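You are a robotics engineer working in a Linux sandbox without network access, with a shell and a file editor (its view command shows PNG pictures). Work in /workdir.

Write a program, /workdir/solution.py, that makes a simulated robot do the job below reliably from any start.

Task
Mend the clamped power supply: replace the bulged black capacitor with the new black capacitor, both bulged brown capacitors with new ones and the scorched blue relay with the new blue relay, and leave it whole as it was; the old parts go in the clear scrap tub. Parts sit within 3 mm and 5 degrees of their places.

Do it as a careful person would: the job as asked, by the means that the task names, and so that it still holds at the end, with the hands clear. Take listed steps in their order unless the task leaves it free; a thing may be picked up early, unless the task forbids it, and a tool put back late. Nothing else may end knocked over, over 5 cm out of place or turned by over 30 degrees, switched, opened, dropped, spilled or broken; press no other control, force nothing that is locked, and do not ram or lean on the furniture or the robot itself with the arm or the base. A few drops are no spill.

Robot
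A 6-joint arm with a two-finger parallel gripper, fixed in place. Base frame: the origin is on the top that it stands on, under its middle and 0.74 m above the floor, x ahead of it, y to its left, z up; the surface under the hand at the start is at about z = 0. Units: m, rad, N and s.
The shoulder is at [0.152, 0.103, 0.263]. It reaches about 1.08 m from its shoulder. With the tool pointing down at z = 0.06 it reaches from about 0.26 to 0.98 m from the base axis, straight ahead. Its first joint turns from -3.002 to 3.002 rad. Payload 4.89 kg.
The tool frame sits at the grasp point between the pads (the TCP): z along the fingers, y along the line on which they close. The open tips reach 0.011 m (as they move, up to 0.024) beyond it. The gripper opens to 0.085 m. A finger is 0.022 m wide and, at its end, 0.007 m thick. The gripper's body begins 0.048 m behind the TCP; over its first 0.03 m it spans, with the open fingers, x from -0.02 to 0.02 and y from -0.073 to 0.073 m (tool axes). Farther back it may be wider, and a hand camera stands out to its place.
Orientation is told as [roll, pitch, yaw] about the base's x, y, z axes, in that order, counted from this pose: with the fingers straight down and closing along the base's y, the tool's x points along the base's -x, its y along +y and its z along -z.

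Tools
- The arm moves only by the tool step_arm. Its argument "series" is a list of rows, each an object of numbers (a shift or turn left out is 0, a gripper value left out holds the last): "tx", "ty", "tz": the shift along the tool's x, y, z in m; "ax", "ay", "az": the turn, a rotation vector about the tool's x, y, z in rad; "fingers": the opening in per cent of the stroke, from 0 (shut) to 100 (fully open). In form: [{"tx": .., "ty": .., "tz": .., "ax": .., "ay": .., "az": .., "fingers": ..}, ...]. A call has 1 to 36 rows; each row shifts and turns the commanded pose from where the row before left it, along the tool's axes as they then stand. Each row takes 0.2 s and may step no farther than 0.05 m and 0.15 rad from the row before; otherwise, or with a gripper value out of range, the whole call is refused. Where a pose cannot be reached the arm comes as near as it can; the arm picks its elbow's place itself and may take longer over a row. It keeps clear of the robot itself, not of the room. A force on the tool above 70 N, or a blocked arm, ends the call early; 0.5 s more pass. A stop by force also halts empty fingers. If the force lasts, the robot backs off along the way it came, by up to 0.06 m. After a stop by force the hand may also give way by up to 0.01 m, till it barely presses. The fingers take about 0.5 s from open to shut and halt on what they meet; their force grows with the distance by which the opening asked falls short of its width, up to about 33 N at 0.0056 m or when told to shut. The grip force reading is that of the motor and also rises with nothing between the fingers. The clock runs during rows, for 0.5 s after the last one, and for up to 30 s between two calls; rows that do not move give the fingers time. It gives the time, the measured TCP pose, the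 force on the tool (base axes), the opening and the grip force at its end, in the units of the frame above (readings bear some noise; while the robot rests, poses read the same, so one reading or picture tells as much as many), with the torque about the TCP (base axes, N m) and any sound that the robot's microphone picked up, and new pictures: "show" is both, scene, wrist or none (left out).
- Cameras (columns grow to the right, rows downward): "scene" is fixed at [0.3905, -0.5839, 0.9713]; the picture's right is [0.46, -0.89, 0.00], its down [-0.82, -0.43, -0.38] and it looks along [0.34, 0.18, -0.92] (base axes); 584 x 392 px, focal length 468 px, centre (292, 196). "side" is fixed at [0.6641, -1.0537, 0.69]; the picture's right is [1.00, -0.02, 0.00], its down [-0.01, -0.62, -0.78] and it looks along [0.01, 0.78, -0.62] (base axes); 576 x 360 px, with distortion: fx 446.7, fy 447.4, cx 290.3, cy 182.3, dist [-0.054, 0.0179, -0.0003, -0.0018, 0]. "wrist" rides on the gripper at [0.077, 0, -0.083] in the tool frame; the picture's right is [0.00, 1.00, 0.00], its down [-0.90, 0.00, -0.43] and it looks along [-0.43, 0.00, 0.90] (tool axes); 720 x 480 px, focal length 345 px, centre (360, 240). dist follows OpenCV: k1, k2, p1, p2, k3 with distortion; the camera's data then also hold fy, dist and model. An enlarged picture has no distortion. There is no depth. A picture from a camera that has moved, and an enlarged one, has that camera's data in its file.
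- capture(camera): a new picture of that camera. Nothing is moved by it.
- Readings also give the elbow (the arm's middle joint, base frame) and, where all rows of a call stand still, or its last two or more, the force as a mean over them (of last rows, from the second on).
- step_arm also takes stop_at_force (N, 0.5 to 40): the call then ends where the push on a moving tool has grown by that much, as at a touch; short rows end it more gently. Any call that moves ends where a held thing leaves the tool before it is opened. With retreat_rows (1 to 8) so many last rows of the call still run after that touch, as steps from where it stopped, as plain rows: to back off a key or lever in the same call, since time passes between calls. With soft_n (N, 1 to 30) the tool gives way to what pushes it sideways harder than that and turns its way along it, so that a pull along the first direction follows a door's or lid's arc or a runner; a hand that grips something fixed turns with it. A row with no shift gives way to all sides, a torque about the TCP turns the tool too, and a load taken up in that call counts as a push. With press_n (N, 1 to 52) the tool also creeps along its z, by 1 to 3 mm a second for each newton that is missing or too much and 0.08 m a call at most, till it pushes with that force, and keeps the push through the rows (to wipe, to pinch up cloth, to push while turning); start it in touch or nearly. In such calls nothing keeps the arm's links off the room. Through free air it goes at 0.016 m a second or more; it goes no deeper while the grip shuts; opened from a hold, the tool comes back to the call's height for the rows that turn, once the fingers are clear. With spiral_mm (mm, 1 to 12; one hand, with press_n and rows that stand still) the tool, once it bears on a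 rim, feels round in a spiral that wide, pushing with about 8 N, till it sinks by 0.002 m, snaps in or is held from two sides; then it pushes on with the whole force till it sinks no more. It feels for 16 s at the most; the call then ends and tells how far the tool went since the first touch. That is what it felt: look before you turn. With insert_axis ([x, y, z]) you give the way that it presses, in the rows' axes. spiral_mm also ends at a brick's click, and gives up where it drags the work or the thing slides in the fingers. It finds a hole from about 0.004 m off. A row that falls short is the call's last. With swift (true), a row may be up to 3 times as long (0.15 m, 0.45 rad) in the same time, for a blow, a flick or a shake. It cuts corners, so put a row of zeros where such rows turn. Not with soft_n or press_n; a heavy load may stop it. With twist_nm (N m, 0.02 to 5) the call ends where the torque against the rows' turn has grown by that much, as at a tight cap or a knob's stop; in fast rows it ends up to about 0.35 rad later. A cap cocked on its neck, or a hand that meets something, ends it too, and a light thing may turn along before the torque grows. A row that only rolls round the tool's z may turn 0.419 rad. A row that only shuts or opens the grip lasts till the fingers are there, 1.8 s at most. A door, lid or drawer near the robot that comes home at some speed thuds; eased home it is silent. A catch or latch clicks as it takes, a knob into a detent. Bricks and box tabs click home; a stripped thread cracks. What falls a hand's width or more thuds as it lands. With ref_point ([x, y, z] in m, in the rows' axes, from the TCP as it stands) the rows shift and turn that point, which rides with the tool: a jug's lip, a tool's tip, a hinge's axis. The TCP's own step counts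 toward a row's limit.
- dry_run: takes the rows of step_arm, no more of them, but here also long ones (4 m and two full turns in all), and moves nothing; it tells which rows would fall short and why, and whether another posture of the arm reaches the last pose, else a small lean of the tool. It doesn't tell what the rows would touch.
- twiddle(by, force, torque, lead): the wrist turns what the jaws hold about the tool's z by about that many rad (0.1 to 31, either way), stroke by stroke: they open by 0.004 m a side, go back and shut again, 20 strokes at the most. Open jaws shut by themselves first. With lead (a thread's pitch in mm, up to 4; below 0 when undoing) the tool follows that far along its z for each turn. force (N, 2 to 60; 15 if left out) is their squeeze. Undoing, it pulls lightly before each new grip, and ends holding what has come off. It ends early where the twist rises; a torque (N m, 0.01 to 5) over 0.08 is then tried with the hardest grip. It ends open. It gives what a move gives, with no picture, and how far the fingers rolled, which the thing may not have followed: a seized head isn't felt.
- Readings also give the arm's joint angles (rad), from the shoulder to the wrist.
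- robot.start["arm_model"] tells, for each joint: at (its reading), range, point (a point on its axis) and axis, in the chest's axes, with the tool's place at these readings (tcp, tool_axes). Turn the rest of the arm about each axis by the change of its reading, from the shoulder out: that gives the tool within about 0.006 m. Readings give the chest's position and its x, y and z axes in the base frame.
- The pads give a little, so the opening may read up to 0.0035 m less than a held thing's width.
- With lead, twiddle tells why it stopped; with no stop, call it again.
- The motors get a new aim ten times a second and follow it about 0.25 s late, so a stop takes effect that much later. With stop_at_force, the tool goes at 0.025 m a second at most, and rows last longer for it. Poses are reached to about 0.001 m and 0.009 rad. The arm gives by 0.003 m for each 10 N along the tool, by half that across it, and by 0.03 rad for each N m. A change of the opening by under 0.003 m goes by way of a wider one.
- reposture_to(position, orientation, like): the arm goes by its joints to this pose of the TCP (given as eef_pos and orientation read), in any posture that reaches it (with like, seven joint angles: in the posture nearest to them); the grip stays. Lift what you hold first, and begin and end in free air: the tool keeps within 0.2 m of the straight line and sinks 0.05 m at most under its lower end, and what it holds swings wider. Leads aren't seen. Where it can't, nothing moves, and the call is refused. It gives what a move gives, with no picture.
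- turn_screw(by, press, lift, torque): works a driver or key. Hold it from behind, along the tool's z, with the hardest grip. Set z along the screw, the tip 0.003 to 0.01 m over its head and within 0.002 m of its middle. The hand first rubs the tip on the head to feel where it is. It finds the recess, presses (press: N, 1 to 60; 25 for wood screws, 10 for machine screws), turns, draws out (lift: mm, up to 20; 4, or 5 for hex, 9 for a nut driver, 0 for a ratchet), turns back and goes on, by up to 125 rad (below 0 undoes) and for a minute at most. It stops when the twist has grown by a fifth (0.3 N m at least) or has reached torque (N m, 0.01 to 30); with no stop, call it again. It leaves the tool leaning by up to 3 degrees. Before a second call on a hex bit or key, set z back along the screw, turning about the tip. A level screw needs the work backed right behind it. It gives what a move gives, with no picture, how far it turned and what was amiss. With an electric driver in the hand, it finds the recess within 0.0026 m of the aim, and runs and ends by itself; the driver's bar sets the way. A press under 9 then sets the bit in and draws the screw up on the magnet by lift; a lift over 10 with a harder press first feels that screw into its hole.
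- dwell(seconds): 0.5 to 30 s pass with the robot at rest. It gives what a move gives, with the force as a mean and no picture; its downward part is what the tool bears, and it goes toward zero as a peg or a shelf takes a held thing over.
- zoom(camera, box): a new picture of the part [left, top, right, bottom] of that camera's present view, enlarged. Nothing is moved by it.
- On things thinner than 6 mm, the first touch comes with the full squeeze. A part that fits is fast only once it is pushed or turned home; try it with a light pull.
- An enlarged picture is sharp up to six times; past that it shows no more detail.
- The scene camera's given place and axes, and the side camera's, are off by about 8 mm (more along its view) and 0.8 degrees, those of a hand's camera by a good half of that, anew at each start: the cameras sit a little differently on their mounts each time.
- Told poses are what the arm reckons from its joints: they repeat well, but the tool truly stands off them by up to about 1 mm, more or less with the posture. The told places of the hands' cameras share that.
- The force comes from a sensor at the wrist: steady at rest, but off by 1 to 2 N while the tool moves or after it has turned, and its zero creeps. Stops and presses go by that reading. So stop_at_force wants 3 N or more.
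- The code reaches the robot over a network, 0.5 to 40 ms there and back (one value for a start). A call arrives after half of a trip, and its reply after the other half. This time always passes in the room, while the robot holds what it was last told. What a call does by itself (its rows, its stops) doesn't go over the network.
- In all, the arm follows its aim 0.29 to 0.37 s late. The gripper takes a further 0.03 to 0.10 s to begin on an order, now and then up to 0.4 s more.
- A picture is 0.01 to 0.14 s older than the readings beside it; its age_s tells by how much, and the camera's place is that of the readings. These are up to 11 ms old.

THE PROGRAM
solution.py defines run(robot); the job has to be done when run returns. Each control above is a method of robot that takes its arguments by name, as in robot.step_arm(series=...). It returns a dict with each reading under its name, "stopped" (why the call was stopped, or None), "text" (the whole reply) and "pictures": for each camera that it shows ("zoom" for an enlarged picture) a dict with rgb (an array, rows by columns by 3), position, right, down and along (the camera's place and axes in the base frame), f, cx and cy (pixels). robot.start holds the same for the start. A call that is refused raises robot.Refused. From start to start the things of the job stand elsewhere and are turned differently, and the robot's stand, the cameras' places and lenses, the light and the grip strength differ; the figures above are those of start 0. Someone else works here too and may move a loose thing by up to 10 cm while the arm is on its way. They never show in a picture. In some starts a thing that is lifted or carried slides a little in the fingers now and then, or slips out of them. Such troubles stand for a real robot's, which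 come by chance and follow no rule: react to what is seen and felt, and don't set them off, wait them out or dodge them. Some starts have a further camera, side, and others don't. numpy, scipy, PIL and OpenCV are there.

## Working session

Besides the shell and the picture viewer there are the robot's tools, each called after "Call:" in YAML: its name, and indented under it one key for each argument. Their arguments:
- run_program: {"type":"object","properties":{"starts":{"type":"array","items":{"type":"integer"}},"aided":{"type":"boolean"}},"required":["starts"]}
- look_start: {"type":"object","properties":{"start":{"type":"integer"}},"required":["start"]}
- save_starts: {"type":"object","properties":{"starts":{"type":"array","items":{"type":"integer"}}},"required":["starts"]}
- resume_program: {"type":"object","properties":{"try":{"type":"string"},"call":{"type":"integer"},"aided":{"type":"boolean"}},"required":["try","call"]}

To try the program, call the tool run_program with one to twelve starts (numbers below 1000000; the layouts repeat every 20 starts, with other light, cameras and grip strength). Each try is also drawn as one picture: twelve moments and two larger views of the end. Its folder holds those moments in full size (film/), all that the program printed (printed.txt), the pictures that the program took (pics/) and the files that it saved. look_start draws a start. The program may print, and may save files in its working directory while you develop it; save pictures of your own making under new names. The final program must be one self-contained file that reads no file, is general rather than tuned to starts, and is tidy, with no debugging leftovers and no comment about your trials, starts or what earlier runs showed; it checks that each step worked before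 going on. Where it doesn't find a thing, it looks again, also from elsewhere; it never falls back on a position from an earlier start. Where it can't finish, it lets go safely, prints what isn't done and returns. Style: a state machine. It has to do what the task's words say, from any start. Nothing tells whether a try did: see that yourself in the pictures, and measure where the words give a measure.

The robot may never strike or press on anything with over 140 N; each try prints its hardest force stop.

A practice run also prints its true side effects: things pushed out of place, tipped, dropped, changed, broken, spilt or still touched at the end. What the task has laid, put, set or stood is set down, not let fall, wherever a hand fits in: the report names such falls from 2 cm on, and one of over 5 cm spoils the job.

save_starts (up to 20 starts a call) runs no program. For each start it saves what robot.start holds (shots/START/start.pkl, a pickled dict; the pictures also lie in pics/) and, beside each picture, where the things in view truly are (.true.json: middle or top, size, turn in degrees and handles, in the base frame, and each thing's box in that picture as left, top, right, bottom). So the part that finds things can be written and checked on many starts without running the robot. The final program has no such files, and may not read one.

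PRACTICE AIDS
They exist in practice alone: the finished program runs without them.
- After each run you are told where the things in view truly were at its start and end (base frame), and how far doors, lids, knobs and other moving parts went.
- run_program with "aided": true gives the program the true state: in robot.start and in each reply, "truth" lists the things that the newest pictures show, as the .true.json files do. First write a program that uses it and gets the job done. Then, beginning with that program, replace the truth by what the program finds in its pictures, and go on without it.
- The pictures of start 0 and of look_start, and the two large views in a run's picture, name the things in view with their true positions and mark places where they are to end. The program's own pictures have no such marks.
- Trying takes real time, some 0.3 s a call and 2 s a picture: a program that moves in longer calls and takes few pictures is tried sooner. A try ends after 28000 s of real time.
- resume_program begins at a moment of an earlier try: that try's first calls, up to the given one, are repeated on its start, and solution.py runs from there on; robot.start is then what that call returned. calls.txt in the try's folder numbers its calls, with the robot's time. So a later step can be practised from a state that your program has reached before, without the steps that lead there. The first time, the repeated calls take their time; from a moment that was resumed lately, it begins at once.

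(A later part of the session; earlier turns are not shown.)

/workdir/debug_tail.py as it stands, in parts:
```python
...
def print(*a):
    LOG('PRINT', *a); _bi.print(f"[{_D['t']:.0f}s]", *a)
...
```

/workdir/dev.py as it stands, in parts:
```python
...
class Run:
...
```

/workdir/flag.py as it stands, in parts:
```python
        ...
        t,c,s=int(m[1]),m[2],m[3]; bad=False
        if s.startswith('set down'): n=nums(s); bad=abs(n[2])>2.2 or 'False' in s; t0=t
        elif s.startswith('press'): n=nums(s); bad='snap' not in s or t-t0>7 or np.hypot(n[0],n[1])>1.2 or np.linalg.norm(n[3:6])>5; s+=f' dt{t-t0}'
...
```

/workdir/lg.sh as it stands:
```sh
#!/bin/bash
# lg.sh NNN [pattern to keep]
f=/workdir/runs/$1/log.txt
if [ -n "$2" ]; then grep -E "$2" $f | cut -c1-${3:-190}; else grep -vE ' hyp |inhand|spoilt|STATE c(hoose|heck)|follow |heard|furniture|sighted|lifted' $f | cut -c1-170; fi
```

Call:
run_program:
  starts: [8,15,116,119,128,133,147,154,170,192]
  aided: true

```text
start 8: the program ran to its end; ended at 339 s after 182 calls; force stops 0; side effects: none; picture: runs/015_start8/film.png
truly, at the start (base frame, m): new black capacitor middle [0.446, -0.259, 0.021], turned -21.0 degrees; new brown capacitor middle [0.904, -0.564, 0.018], turned 114.0 degrees; new brown capacitor middle [0.765, -0.288, 0.018], turned 77.0 degrees; new blue relay middle [0.557, -0.553, 0.015], turned 102.0 degrees; bulged black capacitor middle [0.56, -0.274, 0.045], turned -45.0 degrees; bulged brown capacitor middle [0.628, -0.35, 0.042], turned -45.0 degrees; bulged brown capacitor middle [0.651, -0.374, 0.042], turned -45.0 degrees; scorched blue relay middle [0.592, -0.32, 0.04], turned -45.0 degrees; tub top [0.884, -0.381, 0.004], turned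 -45.0 degrees; white spacer middle [0.413, -0.158, 0.02], turned -45.0 degrees; white spacer middle [0.385, -0.13, 0.02], turned -45.0 degrees; wing nut middle [0.44, -0.121, 0.023], turned -45.0 degrees; brass thumb nut middle [0.403, -0.085, 0.021], turned -45.0 degrees; white spacer middle [0.357, -0.103, 0.02], turned -45.0 degrees; black knob middle [0.472, -0.09, 0.022], turned -45.0 degrees; black knob middle [0.435, -0.053, 0.022], turned -45.0 degrees
truly, at the end (base frame, m): new black capacitor middle [0.56, -0.274, 0.045], turned -45.0 degrees; new brown capacitor middle [0.651, -0.374, 0.042], turned -45.0 degrees; new brown capacitor middle [0.628, -0.351, 0.042], turned -45.0 degrees; new blue relay middle [0.592, -0.32, 0.04], turned -45.0 degrees; bulged black capacitor middle [0.918, -0.41, 0.025], turned -75.0 degrees; bulged brown capacitor middle [0.896, -0.382, 0.022], turned -57.0 degrees; bulged brown capacitor middle [0.874, -0.41, 0.022], turned 30.0 degrees; scorched blue relay middle [0.87, -0.356, 0.019], turned -45.0 degrees; tub top [0.884, -0.382, 0.004], turned -45.0 degrees; new parts block middle [0.782, -0.484, 0.007], turned -45.0 degrees; wing nut middle [0.44, -0.121, 0.023], turned -45.0 degrees; black knob middle [0.472, -0.09, 0.022], turned -45.0 degrees; clear scrap tub middle [0.884, -0.382, 0.023], turned -45.0 degrees; brass thumb nut middle [0.403, -0.085, 0.021], turned -45.0 degrees; black knob middle [0.435, -0.053, 0.022], turned -45.0 degrees; black heat sink middle [0.535, -0.026, 0.026], turned -45.0 degrees
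[339s] The power supply is mended.
robot s 339.4 calls 182 pics 54 cpu 29 real 451

start 15: the program ran to its end; ended at 351 s after 185 calls; force stops 0; side effects: none; picture: runs/015_start15/film.png
truly, at the start (base frame, m): new black capacitor middle [0.492, -0.217, 0.015], turned 55.0 degrees; new brown capacitor middle [0.598, -0.467, 0.018], turned 143.0 degrees; new brown capacitor middle [0.832, -0.589, 0.018], turned 32.0 degrees; new blue relay middle [0.663, -0.49, 0.015], turned -57.0 degrees; bulged black capacitor middle [0.56, -0.274, 0.045], turned -45.0 degrees; bulged brown capacitor middle [0.628, -0.35, 0.042], turned -45.0 degrees; bulged brown capacitor middle [0.651, -0.374, 0.042], turned -45.0 degrees; scorched blue relay middle [0.592, -0.32, 0.04], turned -45.0 degrees; tub top [0.884, -0.381, 0.004], turned -45.0 degrees
truly, at the end (base frame, m): new black capacitor middle [0.56, -0.274, 0.045], turned -45.0 degrees; new brown capacitor middle [0.628, -0.35, 0.042], turned -45.0 degrees; new brown capacitor middle [0.651, -0.374, 0.042], turned -45.0 degrees; new blue relay middle [0.592, -0.32, 0.04], turned -45.0 degrees; bulged black capacitor middle [0.917, -0.41, 0.025], turned -75.0 degrees; bulged brown capacitor middle [0.892, -0.384, 0.022], turned -59.0 degrees; bulged brown capacitor middle [0.874, -0.41, 0.022], turned 30.0 degrees; scorched blue relay middle [0.87, -0.356, 0.019], turned -44.0 degrees; tub top [0.884, -0.382, 0.004], turned -45.0 degrees; new parts block middle [0.782, -0.484, 0.007], turned -45.0 degrees; black knob middle [0.472, -0.09, 0.022], turned -45.0 degrees; clear scrap tub middle [0.884, -0.382, 0.023], turned -45.0 degrees; black knob middle [0.435, -0.053, 0.022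], turned -45.0 degrees; black heat sink middle [0.535, -0.026, 0.026], turned -45.0 degrees; small parts block middle [0.435, -0.053, 0.01], turned -45.0 degrees; white spacer middle [0.33, -0.075, 0.02], turned -45.0 degrees
[351s] The power supply is mended.
robot s 350.8 calls 185 pics 56 cpu 40 real 473

start 116: the program ran to its end; ended at 299 s after 167 calls; force stops 0; side effects: none; picture: runs/015_start116/film.png
truly, at the start (base frame, m): new black capacitor middle [0.509, -0.374, 0.021], turned -175.0 degrees; new brown capacitor middle [0.447, -0.358, 0.018], turned -134.0 degrees; new brown capacitor middle [0.606, -0.487, 0.018], turned -160.0 degrees; new blue relay middle [0.858, -0.426, 0.015], turned 104.0 degrees; bulged black capacitor middle [0.454, -0.168, 0.045], turned -45.0 degrees; bulged brown capacitor middle [0.522, -0.245, 0.042], turned -45.0 degrees; bulged brown capacitor middle [0.545, -0.268, 0.042], turned -45.0 degrees; scorched blue relay middle [0.486, -0.214, 0.04], turned -45.0 degrees; tub top [0.778, -0.276, 0.004], turned -45.0 degrees
truly, at the end (base frame, m): new black capacitor middle [0.454, -0.168, 0.045], turned -45.0 degrees; new brown capacitor middle [0.522, -0.245, 0.042], turned -45.0 degrees; new brown capacitor middle [0.545, -0.268, 0.042], turned -45.0 degrees; new blue relay middle [0.486, -0.214, 0.04], turned -45.0 degrees; bulged black capacitor middle [0.814, -0.3, 0.025], turned -45.0 degrees; bulged brown capacitor middle [0.789, -0.275, 0.022], turned -45.0 degrees; bulged brown capacitor middle [0.775, -0.313, 0.022], turned -146.0 degrees; scorched blue relay middle [0.763, -0.249, 0.019], turned -45.0 degrees; tub top [0.778, -0.276, 0.004], turned -45.0 degrees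; new parts block middle [0.675, -0.378, 0.007], turned -45.0 degrees; wing nut middle [0.334, -0.016, 0.023], turned -45.0 degrees; black knob middle [0.366, 0.016, 0.022], turned -45.0 degrees; clear scrap tub middle [0.778, -0.276, 0.023], turned -45.0 degrees; brass thumb nut middle [0.297, 0.021, 0.021], turned -45.0 degrees; black knob middle [0.329, 0.053, 0.022], turned -45.0 degrees; black heat sink middle [0.429, 0.08, 0.026], turned -45.0 degrees
[299s] The power supply is mended.
robot s 299.0 calls 167 pics 52 cpu 26 real 393

start 119: the program ran to its end; ended at 299 s after 166 calls; force stops 0; side effects: none; picture: runs/015_start119/film.png
truly, at the start (base frame, m): new black capacitor middle [0.67, -0.51, 0.021], turned -10.0 degrees; new brown capacitor middle [0.558, -0.35, 0.018], turned 46.0 degrees; new brown capacitor middle [0.489, -0.37, 0.018], turned 87.0 degrees; new blue relay middle [0.631, -0.474, 0.015], turned 122.0 degrees; bulged black capacitor middle [0.454, -0.168, 0.045], turned -45.0 degrees; bulged brown capacitor middle [0.522, -0.245, 0.042], turned -45.0 degrees; bulged brown capacitor middle [0.545, -0.268, 0.042], turned -45.0 degrees; scorched blue relay middle [0.486, -0.214, 0.04], turned -45.0 degrees; tub top [0.778, -0.276, 0.004], turned -45.0 degrees; new parts block middle [0.675, -0.378, 0.007], turned -45.0 degrees; wing nut middle [0.334, -0.016, 0.023], turned -45.0 degrees; black knob middle [0.366, 0.016, 0.022], turned -45.0 degrees
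truly, at the end (base frame, m): new black capacitor middle [0.454, -0.168, 0.045], turned -45.0 degrees; new brown capacitor middle [0.522, -0.245, 0.042], turned -45.0 degrees; new brown capacitor middle [0.545, -0.268, 0.042], turned -45.0 degrees; new blue relay middle [0.486, -0.214, 0.04], turned -45.0 degrees; bulged black capacitor middle [0.815, -0.3, 0.025], turned -46.0 degrees; bulged brown capacitor middle [0.79, -0.275, 0.022], turned -45.0 degrees; bulged brown capacitor middle [0.777, -0.313, 0.022], turned -135.0 degrees; scorched blue relay middle [0.764, -0.249, 0.019], turned -45.0 degrees; tub top [0.778, -0.276, 0.004], turned -45.0 degrees; new parts block middle [0.675, -0.378, 0.007], turned -45.0 degrees; wing nut middle [0.334, -0.016, 0.023], turned -45.0 degrees; black knob middle [0.366, 0.016, 0.022], turned -45.0 degrees; clear scrap tub middle [0.778, -0.276, 0.023], turned -45.0 degrees; brass thumb nut middle [0.297, 0.021, 0.021], turned -45.0 degrees; black knob middle [0.329, 0.053, 0.022], turned -45.0 degrees; black heat sink middle [0.429, 0.08, 0.026], turned -45.0 degrees
[298s] The power supply is mended.
robot s 298.5 calls 166 pics 51 cpu 25 real 367

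start 128: the program ran to its end; ended at 337 s after 182 calls; force stops 0; side effects: none; picture: runs/015_start128/film.png
truly, at the start (base frame, m): new black capacitor middle [0.446, -0.259, 0.021], turned -21.0 degrees; new brown capacitor middle [0.904, -0.564, 0.018], turned 114.0 degrees; new brown capacitor middle [0.765, -0.288, 0.018], turned 77.0 degrees; new blue relay middle [0.557, -0.553, 0.015], turned 102.0 degrees; bulged black capacitor middle [0.56, -0.274, 0.045], turned -45.0 degrees; bulged brown capacitor middle [0.628, -0.35, 0.042], turned -45.0 degrees; bulged brown capacitor middle [0.651, -0.374, 0.042], turned -45.0 degrees; scorched blue relay middle [0.592, -0.32, 0.04], turned -45.0 degrees; tub top [0.884, -0.381, 0.004], turned -45.0 degrees; blue filter capacitor middle [0.462, 0.048, 0.026], turned -45.0 degrees; blue filter capacitor middle [0.499, 0.011, 0.026], turned -45.0 degrees; red tone card middle [0.439, 0.007, 0.025], turned -45.0 degrees; black heat sink middle [0.535, -0.026, 0.026], turned -45.0 degrees; red knob middle [0.398, -0.016, 0.022], turned -45.0 degrees; orange blade fuse middle [0.494, -0.049, 0.017], turned -45.0 degrees; black knob middle [0.435, -0.053, 0.022], turned -45.0 degrees
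truly, at the end (base frame, m): new black capacitor middle [0.56, -0.274, 0.045], turned -45.0 degrees; new brown capacitor middle [0.651, -0.374, 0.042], turned -45.0 degrees; new brown capacitor middle [0.628, -0.351, 0.042], turned -45.0 degrees; new blue relay middle [0.592, -0.32, 0.04], turned -44.0 degrees; bulged black capacitor middle [0.917, -0.411, 0.025], turned -75.0 degrees; bulged brown capacitor middle [0.895, -0.38, 0.022], turned -60.0 degrees; bulged brown capacitor middle [0.869, -0.406, 0.022], turned 30.0 degrees; scorched blue relay middle [0.87, -0.356, 0.019], turned -45.0 degrees; tub top [0.884, -0.382, 0.004], turned -45.0 degrees; new parts block middle [0.782, -0.484, 0.007], turned -45.0 degrees; white spacer middle [0.413, -0.158, 0.02], turned -45.0 degrees; wing nut middle [0.44, -0.121, 0.023], turned -45.0 degrees; white spacer middle [0.385, -0.13, 0.02], turned -45.0 degrees; black knob middle [0.472, -0.09, 0.022], turned -45.0 degrees; clear scrap tub middle [0.884, -0.382, 0.023], turned -45.0 degrees; brass thumb nut middle [0.403, -0.085, 0.021], turned -45.0 degrees
[337s] The power supply is mended.
robot s 337.3 calls 182 pics 54 cpu 29 real 431

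start 133: the program ran to its end; ended at 373 s after 197 calls; force stops 0; side effects: none; picture: runs/015_start133/film.png
truly, at the start (base frame, m): new black capacitor middle [1.085, 0.248, 0.021], turned -97.0 degrees; new brown capacitor middle [0.758, 0.09, 0.018], turned 59.0 degrees; new brown capacitor middle [1.004, 0.216, 0.018], turned -73.0 degrees; new blue relay middle [0.66, 0.386, 0.015], turned -177.0 degrees; bulged black capacitor middle [0.59, 0.202, 0.045], turned 0.0 degrees; bulged brown capacitor middle [0.692, 0.196, 0.042], turned 0.0 degrees; bulged brown capacitor middle [0.725, 0.196, 0.042], turned 0.0 degrees; scorched blue relay middle [0.645, 0.192, 0.04], turned 0.0 degrees; tub top [0.895, 0.355, 0.004], turned 0.0 degrees; white spacer middle [0.403, 0.18, 0.02], turned 0.0 degrees; white spacer middle [0.364, 0.18, 0.02], turned 0.0 degrees; wing nut middle [0.397, 0.225, 0.023], turned 0.0 degrees; brass thumb nut middle [0.345, 0.225, 0.021], turned 0.0 degrees; black knob middle [0.397, 0.27, 0.022], turned 0.0 degrees; white spacer middle [0.325, 0.18, 0.02], turned 0.0 degrees; black knob middle [0.345, 0.27, 0.022], turned 0.0 degrees
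truly, at the end (base frame, m): new black capacitor middle [0.59, 0.202, 0.045], turned 0.0 degrees; new brown capacitor middle [0.692, 0.196, 0.042], turned 0.0 degrees; new brown capacitor middle [0.725, 0.196, 0.042], turned 0.0 degrees; new blue relay middle [0.645, 0.192, 0.04], turned 0.0 degrees; bulged black capacitor middle [0.939, 0.358, 0.025], turned -29.0 degrees; bulged brown capacitor middle [0.903, 0.358, 0.022], turned -15.0 degrees; bulged brown capacitor middle [0.891, 0.388, 0.022], turned 75.0 degrees; scorched blue relay middle [0.866, 0.358, 0.019], turned 0.0 degrees; tub top [0.895, 0.355, 0.004], turned 0.0 degrees; new parts block middle [0.895, 0.21, 0.007], turned 0.0 degrees; wing nut middle [0.397, 0.225, 0.023], turned 0.0 degrees; black knob middle [0.397, 0.27, 0.022], turned 0.0 degrees; clear scrap tub middle [0.895, 0.355, 0.023], turned 0.0 degrees; brass thumb nut middle [0.345, 0.225, 0.021], turned 0.0 degrees; black knob middle [0.345, 0.27, 0.022], turned 0.0 degrees; black heat sink middle [0.397, 0.36, 0.026], turned 0.0 degrees
[373s] The power supply is mended.
robot s 372.6 calls 197 pics 57 cpu 32 real 496

start 147: the program ran to its end; ended at 406 s after 237 calls; force stops 0; side effects: none; picture: runs/015_start147/film.png
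truly, at the start (base frame, m): new black capacitor middle [0.709, -0.335, 0.015], turned -78.0 degrees; new brown capacitor middle [0.793, -0.196, 0.018], turned 120.0 degrees; new brown capacitor middle [0.795, -0.554, 0.018], turned 28.0 degrees; new blue relay middle [0.586, -0.406, 0.015], turned -4.0 degrees; bulged black capacitor middle [0.525, -0.239, 0.045], turned -45.0 degrees; bulged brown capacitor middle [0.593, -0.315, 0.042], turned -45.0 degrees; bulged brown capacitor middle [0.616, -0.338, 0.042], turned -45.0 degrees; scorched blue relay middle [0.557, -0.285, 0.04], turned -45.0 degrees; tub top [0.849, -0.346, 0.004], turned -45.0 degrees; black heat sink middle [0.5, 0.009, 0.026], turned -45.0 degrees; blue filter capacitor middle [0.463, 0.046, 0.026], turned -45.0 degrees; orange blade fuse middle [0.459, -0.013, 0.017], turned -45.0 degrees; black knob middle [0.436, -0.054, 0.022], turned -45.0 degrees; blue filter capacitor middle [0.426, 0.083, 0.026], turned -45.0 degrees; red tone card middle [0.404, 0.042, 0.025], turned -45.0 degrees; black knob middle [0.4, -0.018, 0.022], turned -45.0 degrees
truly, at the end (base frame, m): new black capacitor middle [0.525, -0.239, 0.045], turned -45.0 degrees; new brown capacitor middle [0.593, -0.315, 0.042], turned -45.0 degrees; new brown capacitor middle [0.616, -0.339, 0.042], turned -45.0 degrees; new blue relay middle [0.557, -0.285, 0.04], turned -45.0 degrees; bulged black capacitor middle [0.884, -0.37, 0.025], turned -45.0 degrees; bulged brown capacitor middle [0.859, -0.344, 0.022], turned -45.0 degrees; bulged brown capacitor middle [0.846, -0.382, 0.022], turned -136.0 degrees; scorched blue relay middle [0.837, -0.314, 0.019], turned -46.0 degrees; tub top [0.849, -0.346, 0.004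], turned -45.0 degrees; new parts block middle [0.746, -0.449, 0.007], turned -45.0 degrees; white spacer middle [0.377, -0.123, 0.02], turned -45.0 degrees; wing nut middle [0.404, -0.086, 0.023], turned -45.0 degrees; white spacer middle [0.35, -0.095, 0.02], turned -45.0 degrees; black knob middle [0.436, -0.054, 0.022], turned -45.0 degrees; clear scrap tub middle [0.849, -0.346, 0.023], turned -45.0 degrees; brass thumb nut middle [0.368, -0.049, 0.021], turned -45.0 degrees
[406s] The power supply is mended.
robot s 406.5 calls 237 pics 82 cpu 41 real 523

start 154: the program ran to its end; ended at 350 s after 186 calls; force stops 0; side effects: none; picture: runs/015_start154/film.png
truly, at the start (base frame, m): new black capacitor middle [0.727, -0.338, 0.015], turned -50.0 degrees; new brown capacitor middle [0.646, -0.355, 0.018], turned -114.0 degrees; new brown capacitor middle [0.607, -0.498, 0.018], turned -142.0 degrees; new blue relay middle [0.82, -0.496, 0.015], turned 59.0 degrees; bulged black capacitor middle [0.489, -0.203, 0.045], turned -45.0 degrees; bulged brown capacitor middle [0.557, -0.28, 0.042], turned -45.0 degrees; bulged brown capacitor middle [0.581, -0.303, 0.042], turned -45.0 degrees; scorched blue relay middle [0.521, -0.249, 0.04], turned -45.0 degrees; tub top [0.817, -0.308, 0.004], turned -47.0 degrees; wing nut middle [0.369, -0.051, 0.023], turned -45.0 degrees; black knob middle [0.401, -0.019, 0.022], turned -45.0 degrees; black heat sink middle [0.465, 0.045, 0.026], turned -45.0 degrees; orange blade fuse middle [0.424, 0.022, 0.017], turned -45.0 degrees; brass thumb nut middle [0.332, -0.014, 0.021], turned -45.0 degrees; black knob middle [0.364, 0.018, 0.022], turned -45.0 degrees; new parts block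 middle [0.71, -0.424, 0.007], turned -50.0 degrees
truly, at the end (base frame, m): new black capacitor middle [0.489, -0.204, 0.045], turned -45.0 degrees; new brown capacitor middle [0.557, -0.28, 0.042], turned -45.0 degrees; new brown capacitor middle [0.581, -0.303, 0.042], turned -45.0 degrees; new blue relay middle [0.521, -0.249, 0.04], turned -45.0 degrees; bulged black capacitor middle [0.854, -0.333, 0.025], turned -48.0 degrees; bulged brown capacitor middle [0.827, -0.307, 0.022], turned -48.0 degrees; bulged brown capacitor middle [0.813, -0.344, 0.022], turned -138.0 degrees; scorched blue relay middle [0.804, -0.28, 0.019], turned -48.0 degrees; tub top [0.819, -0.307, 0.004], turned -48.0 degrees; new parts block middle [0.71, -0.424, 0.007], turned -50.0 degrees; wing nut middle [0.369, -0.051, 0.023], turned -45.0 degrees; black knob middle [0.401, -0.019, 0.022], turned -45.0 degrees; clear scrap tub middle [0.819, -0.307, 0.023], turned -48.0 degrees; black knob middle [0.364, 0.018, 0.022], turned -45.0 degrees; black heat sink middle [0.465, 0.045, 0.026], turned -45.0 degrees; small parts block middle [0.364, 0.018, 0.01], turned -45.0 degrees
[350s] The power supply is mended.
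robot s 350.1 calls 186 pics 56 cpu 47 real 467

start 170: the program ran to its end; ended at 368 s after 200 calls; force stops 0; side effects: none; picture: runs/015_start170/film.png
truly, at the start (base frame, m): new black capacitor middle [0.712, -0.576, 0.021], turned -33.0 degrees; new brown capacitor middle [0.906, -0.58, 0.018], turned 28.0 degrees; new brown capacitor middle [0.698, -0.248, 0.011], turned 16.0 degrees; new blue relay middle [0.617, -0.515, 0.015], turned 146.0 degrees; bulged black capacitor middle [0.56, -0.274, 0.045], turned -45.0 degrees; bulged brown capacitor middle [0.628, -0.35, 0.042], turned -45.0 degrees; bulged brown capacitor middle [0.651, -0.374, 0.042], turned -45.0 degrees; scorched blue relay middle [0.592, -0.32, 0.04], turned -45.0 degrees; tub top [0.884, -0.381, 0.004], turned -45.0 degrees; red tone card middle [0.439, 0.007, 0.025], turned -45.0 degrees; black knob middle [0.435, -0.053, 0.022], turned -45.0 degrees; blue filter capacitor middle [0.499, 0.011, 0.026], turned -45.0 degrees; black knob middle [0.472, -0.09, 0.022], turned -45.0 degrees; black heat sink middle [0.535, -0.026, 0.026], turned -45.0 degrees; orange blade fuse middle [0.494, -0.049, 0.017], turned -45.0 degrees; brass thumb nut middle [0.403, -0.085, 0.021], turned -45.0 degrees
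truly, at the end (base frame, m): new black capacitor middle [0.56, -0.274, 0.045], turned -45.0 degrees; new brown capacitor middle [0.651, -0.374, 0.042], turned -45.0 degrees; new brown capacitor middle [0.628, -0.35, 0.042], turned -45.0 degrees; new blue relay middle [0.592, -0.32, 0.04], turned -45.0 degrees; bulged black capacitor middle [0.917, -0.41, 0.025], turned -78.0 degrees; bulged brown capacitor middle [0.895, -0.38, 0.022], turned -60.0 degrees; bulged brown capacitor middle [0.871, -0.405, 0.022], turned 31.0 degrees; scorched blue relay middle [0.87, -0.354, 0.019], turned -45.0 degrees; tub top [0.884, -0.382, 0.004], turned -45.0 degrees; new parts block middle [0.782, -0.484, 0.007], turned -45.0 degrees; white spacer middle [0.413, -0.158, 0.02], turned -45.0 degrees; wing nut middle [0.44, -0.121, 0.023], turned -45.0 degrees; black knob middle [0.472, -0.09, 0.022], turned -45.0 degrees; clear scrap tub middle [0.884, -0.382, 0.023], turned -45.0 degrees; orange blade fuse middle [0.494, -0.049, 0.017], turned -45.0 degrees; black knob middle [0.435, -0.053, 0.022], turned -45.0 degrees
[368s] The power supply is mended.
robot s 367.8 calls 200 pics 59 cpu 34 real 473

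start 192: the program ran to its end; ended at 301 s after 168 calls; force stops 0; side effects: none; picture: runs/015_start192/film.png
truly, at the start (base frame, m): new black capacitor middle [0.706, -0.555, 0.021], turned 35.0 degrees; new brown capacitor middle [0.554, -0.507, 0.018], turned 22.0 degrees; new brown capacitor middle [0.642, -0.468, 0.018], turned -92.0 degrees; new blue relay middle [0.758, -0.353, 0.015], turned 178.0 degrees; bulged black capacitor middle [0.56, -0.274, 0.045], turned -45.0 degrees; bulged brown capacitor middle [0.628, -0.35, 0.042], turned -45.0 degrees; bulged brown capacitor middle [0.651, -0.374, 0.042], turned -45.0 degrees; scorched blue relay middle [0.592, -0.32, 0.04], turned -45.0 degrees; tub top [0.884, -0.381, 0.004], turned -45.0 degrees; white spacer middle [0.413, -0.158, 0.02], turned -45.0 degrees; white spacer middle [0.385, -0.13, 0.02], turned -45.0 degrees
truly, at the end (base frame, m): new black capacitor middle [0.56, -0.274, 0.045], turned -45.0 degrees; new brown capacitor middle [0.652, -0.374, 0.042], turned -45.0 degrees; new brown capacitor middle [0.628, -0.351, 0.042], turned -45.0 degrees; new blue relay middle [0.592, -0.32, 0.04], turned -45.0 degrees; bulged black capacitor middle [0.916, -0.409, 0.025], turned -75.0 degrees; bulged brown capacitor middle [0.89, -0.383, 0.022], turned -60.0 degrees; bulged brown capacitor middle [0.87, -0.405, 0.022], turned 30.0 degrees; scorched blue relay middle [0.869, -0.354, 0.019], turned -45.0 degrees; tub top [0.884, -0.382, 0.004], turned -45.0 degrees; new parts block middle [0.782, -0.484, 0.007], turned -45.0 degrees; white spacer middle [0.413, -0.158, 0.02], turned -45.0 degrees; wing nut middle [0.44, -0.121, 0.023], turned -45.0 degrees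; white spacer middle [0.385, -0.13, 0.02], turned -45.0 degrees; black knob middle [0.472, -0.09, 0.022], turned -45.0 degrees; clear scrap tub middle [0.884, -0.382, 0.023], turned -45.0 degrees; brass thumb nut middle [0.403, -0.085, 0.021], turned -45.0 degrees
[301s] The power supply is mended.
robot s 300.9 calls 168 pics 52 cpu 26 real 371
```

```bash
cd /workdir; sed -i "s/bad=abs(n\[2\])>2.2 or 'False' in s/bad=abs(n[2])>3.3/" flag.py; N=9 python flag.py 015; ./lg.sh 015_start147 'STATE (survey|comb)|places|found' | head -12; python - <<'E'
from dev import *
R=Run('015_start154'); last=None
for i,(n,k,o) in enumerate(R.calls):
    for t in o.get('truth') or []:
        if t['name']=='tub' and (t['top'],t['yaw'])!=last: last=(t['top'],t['yaw']); print(i,last)
for i in range(62,72):
    n,k,o=R.calls[i]; print(i,n,o.get('eef_pos'),o.get('wrist_force'),o.get('gripper_width'))
E
./lg.sh 015_start154 'grasp' | head -3
```

```text
015_start116
015_start119
015_start128
  c80 tub 0.65 3.9
  c113 tub 0.46 1.2
015_start133
015_start147
  c124 held [  19.1 -130.2   53.7] ax[0.015, 0.009, 1.0] yaw-1.4 TRUE new  d[-1.1 -1.8  1.2] dyaw0.6 tilt1
  c193 socket [-0.09  0.02 -0.  ] 0.37 -3.5807689362419763
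015_start15
  c117 set down [-0.19  0.04  3.58] [ 0.4  0.7 -0.6] True
  c169 held [ 2.8  0.3 78.9] ax[0.032, 0.002, 0.999] yaw-0.4 TRUE new  d[ 1.7 -1.5 -4.5] dyaw-0.3 tilt0
  c173 press [ 2.09 -2.38 -4.18] [-0.1  0.3  1.1] heard: snap True dt6
015_start154
015_start170
  c51 found new brown capacitor loose [ 21.2 128.3  11. ] ax[-0.882, 0.471, 0.002] yaw151.2 TRUE new  d[ 1.4  1.4 -1.1] dyaw90.3 tilt90
  c94 centre [-2.32  0.89  0.08]
015_start192
015_start8
  c39 found new blue relay loose [ 140.5 -188.8   17. ] ax[-0.0, 0.0, 1.0] yaw147.2 TRUE new  d[ 1.3  0.4 -1.8] dyaw0.3 tilt0
  c81 tub 0.75 3.2
  c86 tub 0.74 3.1
  c152 tub 0.62 3.2
  c157 tub 0.61 3.2
[32s c18 p9] STATE survey None
[50s c30 p15] places [[106.0, -62.0], [144.0, 76.0], [358.0, -16.0], [102.0, 234.0]]
[58s c34 p17] found new blue relay loose [106.3 -64.4  17. ] ax[-0.0, 0.0, 1.0] yaw41.3 TRUE new  d[-0.9 -0.9  0. ] dyaw0.3 tilt0
[72s c42 p21] found new brown capacitor loose [358.6 -21.8  21. ] ax[-0.0, 0.0, 1.0] yaw73.0 TRUE new  d[-1.3 -1.   0.5] dyaw0.1 tilt0
[86s c47 p23] found new brown capacitor loose [104.3 230.2  21. ] ax[-0.0, 0.0, 1.0] yaw164.3 TRUE new  d[-1.1 -1.   0.5] dyaw-0.6 tilt0
[86s c47 p23] STATE survey None
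[106s c59 p29] places [[106.0, -62.0], [146.0, 74.0], [358.0, -16.0], [100.0, 236.0]]
[112s c63 p31] STATE comb None
[170s c103 p51] found new black capacitor loose [145.8  75.2  14.6] ax[0.553, 0.833, 0.014] yaw55.3 TRUE new  d[-0.2 -1.6  0.1] dyaw88.3 tilt90
0 ([0.817, -0.308, 0.004], -47.0)
67 ([0.817, -0.308, 0.004], -48.0)
68 ([0.819, -0.307, 0.004], -48.0)
62 step_arm [0.736, -0.3301, 0.0762] [0.6, 0.6, 1.9] 0.0423
63 zoom None None None
64 step_arm [0.7357, -0.3303, 0.0772] [0.2, 0.4, 1.1] 0.0423
65 step_arm [0.7364, -0.3308, 0.0334] [-1.8, 0.4, 4.6] 0.0429
66 zoom None None None
67 step_arm [0.7361, -0.3313, 0.0327] [-0.8, -0.8, 5.6] 0.0423
68 step_arm [0.7366, -0.3308, 0.032] [-1.4, 0.0, 5.0] 0.0296
69 step_arm [0.7364, -0.3305, 0.0443] [0.0, 0.1, -0.3] 0.0296
70 step_arm [0.5235, -0.4247, 0.0629] [-1.7, -4.3, -2.6] 0.0296
71 zoom None None None
[101s c51 p25] grasp 30 6 0 False [ 0.   -0.   -6.62]
[125s c62 p27] grasp 30 6 25 False [ 0.66 17.43 -9.05]
[140s c64 p28] grasp 30 6 25 False [ 0.66 17.43 -9.05]
```

```bash
cd /workdir && wc -l src/*.py && cat build.sh && cat src/a_base.py
```

```text
  240 src/a_base.py
  217 src/b_view.py
  210 src/c_things.py
  239 src/d_plan.py
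  281 src/e_sight.py
  519 src/f_states.py
 1706 total
#!/bin/bash
# build.sh debug|final
cd /workdir
if [ "$1" = final ]; then cat src/*.py | grep -v '^ *LOG(' > solution.py; else cat src/*.py debug_tail.py $2 > solution.py; fi
python -c "import ast;ast.parse(open('solution.py').read())"; wc -l solution.py
"""Mends the clamped power supply: swaps its three capacitors and its relay.

Lengths are in metres and angles in radians.  The station frame has its origin on the bench
under the relay's place, x along the row of parts (away from the black capacitor) and y toward
the instruction card.  A part's frame has its origin in the middle of its top face, z up and
its white stripe toward -x.
"""
import copy
import functools
import itertools
from dataclasses import dataclass

import cv2
import numpy as np
from scipy.optimize import least_squares
from scipy.spatial.transform import Rotation

UP = np.array([0.0, 0.0, 1.0])
FINGERS_DOWN = np.diag([-1.0, 1.0, -1.0])
STROKE = 0.085
MM = 0.001


class Trouble(Exception):
    """A step did not work."""


# ---------------------------------------------------------------------------- geometry

def wrap(angle):
    return (angle + np.pi) % (2 * np.pi) - np.pi


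def unit(v):
    return v / np.maximum(np.linalg.norm(v, axis=-1, keepdims=True), 1e-12)


def rot_z(a):
    c, s = np.cos(a), np.sin(a)
    return np.array([[c, -s, 0.0], [s, c, 0.0], [0.0, 0.0, 1.0]])


def rot_y(a):
    c, s = np.cos(a), np.sin(a)
    return np.array([[c, 0.0, s], [0.0, 1.0, 0.0], [-s, 0.0, c]])


def rot_vec(v):
    return cv2.Rodrigues(np.asarray(v, float))[0]


def vec_of(R):
    return Rotation.from_matrix(R).as_rotvec()


def hand_axes(yaw, lean=0.0):
    """Tool axes with the camera behind the heading `yaw` and the fingers leaning ahead by `lean`."""
    return rot_z(yaw) @ rot_y(-lean) @ FINGERS_DOWN


def grid(*axes):
    return np.stack(np.meshgrid(*axes, indexing="ij"), -1).reshape(-1, len(axes))


def square(span, step):
    line = np.arange(-round(span / step), round(span / step) + 1) * step
    return grid(line, line, [0.0])


def circle(radius, z=0.0, n=72):
    a = np.arange(n) * 2 * np.pi / n
    return np.c_[radius * np.cos(a), radius * np.sin(a), np.full(n, z)]


class Pose:
    """A place `p` and axes `R`."""

    def __init__(self, p=(0.0, 0.0, 0.0), R=np.eye(3)):
        self.p, self.R = np.array(p, float), np.array(R, float)

    def __matmul__(self, other):
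        return Pose(self.p + self.R @ other.p, self.R @ other.R)

    def inv(self):
        return Pose(-self.R.T @ self.p, self.R.T)

    def out(self, points):
        """From this frame into its parent."""
        return np.asarray(points, float) @ self.R.T + self.p

    def into(self, points):
        return (np.asarray(points, float) - self.p) @ self.R

    def shifted(self, d):
        return Pose(self.p + d, self.R)

    def at_height(self, z):
        return Pose([self.p[0], self.p[1], z], self.R)

    def nudged(self, x):
        """Shifted and turned by the six numbers `x`, in its own axes."""
        return self @ Pose(x[:3], rot_vec(x[3:6]))

    @property
    def yaw(self):
        return float(np.arctan2(-self.R[0, 1], self.R[1, 1]))


def level(x, y, z, yaw):
    return Pose([x, y, z], rot_z(yaw))


# ---------------------------------------------------------------------------- the arm

class Kinematics:
    """Closed-form joint angles of the arm in the posture in which it starts."""

    def __init__(self, start):
        model = start["arm_model"]
        point = np.array(model["point"])
        self.foot = np.array(start["chest position"]) + point[0]
        side = np.array(model["axis"][1])
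        link = [b - a for a, b in zip(point[2:], point[3:])]
        self.upper, self.fore = (np.linalg.norm(v - side * (v @ side)) for v in link[:2])
        self.wrist = abs(link[3] @ model["axis"][5])
        self.offset = (point[6] - point[0]) @ side
        self.hand = (model["tcp"] - point[5]) @ model["axis"][6]
        self.range = np.array(model["range"])[[0, 1, 3, 4, 5, 6]]

    def solve(self, pose, spare=0.002):
        """Joint angles and the corners of the arm, or None where the pose cannot be reached with `spare` left over."""
        x, z = pose.R[:, 0], pose.R[:, 2]
        outer = pose.p - self.hand * z - self.foot
        span = np.hypot(outer[0], outer[1])
        if span < 2 * self.offset:
            return None
        q1 = np.arctan2(outer[1], outer[0]) - np.arcsin(self.offset / span)
        ahead, side = rot_z(q1)[:, 0], rot_z(q1)[:, 1]
        if abs(z @ side) > 0.95:
            return None
        link = unit(np.cross(z, side))
        inner = outer - self.wrist * link
        r, h = inner @ ahead, inner[2]
        reach = np.hypot(r, h)
        if not 0.25 < reach < self.upper + self.fore - spare:
            return None
        q3 = np.arccos((reach ** 2 - self.upper ** 2 - self.fore ** 2) / (2 * self.upper * self.fore))
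        q2 = np.arctan2(r, h) - np.arctan2(self.fore * np.sin(q3), self.upper + self.fore * np.cos(q3))
        q4 = q2 + q3 - np.arctan2(-link[2], link @ ahead)
        q6 = np.arctan2(-np.cross(link, x) @ z, -link @ x)
        q = np.array([q1, q2, q3, q4, np.arccos(z @ side), q6])
        if np.minimum(q - self.range[:, 0], self.range[:, 1] - q).min() < 0.03 + 10 * spare:
            return None
        elbow = self.upper * (np.sin(q2) * ahead + np.cos(q2) * UP)
        return q, self.foot + np.array([elbow, r * ahead + h * UP, inner, outer])

    def reaches(self, pose, spare=0.002):
        return self.solve(pose, spare) is not None

    def bearing(self, p):
        """The heading of the arm when the hand hangs over `p`."""
        d = p - self.foot
        return np.arctan2(d[1], d[0]) - np.arcsin(self.offset / max(np.hypot(d[0], d[1]), 2 * self.offset))


def opening(width):
    return float(np.clip(100 * width / STROKE, 0, 100))


class Arm:
    """Straight moves of the hand, and the latest readings."""

    def __init__(self, robot):
        self.robot = robot
        self.kinematics = Kinematics(robot.start)
        self.offset = np.zeros(3)
        self.read(robot.start)

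    def read(self, reply):
        self.told = Pose(reply["eef_pos"], Rotation.from_euler("xyz", reply["orientation"]).as_matrix() @ FINGERS_DOWN)
        self.width = reply["gripper_width"]
        self.force = np.array(reply["wrist_force"])
        self.stopped = reply["stopped"]
        self.sounds = " ".join(line for line in reply["text"].splitlines() if line.startswith("heard"))
        return reply

    @property
    def pose(self):
        return self.told.shifted(self.offset)

    def anchor(self, p):
        """Ties the readings to the place `p` that the hand camera gives for the tool."""
        self.offset = p - self.told.p

    def send(self, rows, **options):
        for i in range(0, len(rows), 36):
            self.read(self.robot.step_arm(series=rows[i:i + 36], **options))
            if self.stopped:
                break

    def line(self, start, goal, step):
        """Poses from `start` to `goal`; the wrist turns the way round that its joint allows."""
        bearing = self.kinematics.bearing
        a, b = bearing(start.p), bearing(goal.p)
        turn = wrap(goal.yaw - start.yaw)
        if abs(turn) > 0.1:
            ends = [self.kinematics.solve(pose, 0.0) for pose in (start, goal)]
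            if all(ends):
                wanted = (ends[1][0][0] - ends[1][0][5]) - (ends[0][0][0] - ends[0][0][5])
            else:
                wanted = b + wrap(goal.yaw - b) - a - wrap(start.yaw - a)
            turn += 2 * np.pi * np.round((wanted - turn) / (2 * np.pi))
        rest = vec_of((rot_z(turn) @ start.R).T @ goal.R)
        n = int(max(1, np.ceil(np.linalg.norm(goal.p - start.p) / step),
                    np.ceil(np.hypot(abs(turn), np.linalg.norm(rest)) / 0.13)))
        return [Pose(start.p + t * (goal.p - start.p), rot_z(t * turn) @ start.R @ rot_vec(t * rest))
                for t in np.arange(1, n + 1) / n]

    def rows_through(self, poses, width=None):
        rows, last = [], self.pose
        for pose in poses:
            step = last.inv() @ pose
            rows.append(dict(zip(("tx", "ty", "tz", "ax", "ay", "az"), map(float, [*step.p, *vec_of(step.R)]))))
            last = pose
        if width is not None:
            rows[0]["fingers"] = opening(width)
        return rows

    def move(self, *goals, width=None, step=0.04, rest=0, **options):
        """Goes through the goals in straight lines, then stands still for `rest` rows."""
        poses = [self.pose]
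        for goal in goals:
            poses += self.line(poses[-1], goal, step)
        self.send(self.rows_through(poses[1:], width) + [{"tz": 0.0}] * rest, **options)

    def shift(self, d, **options):
        self.move(self.pose.shifted(np.asarray(d, float)), **options)

    def grip(self, width):
        self.send([{"fingers": opening(width)}])
```

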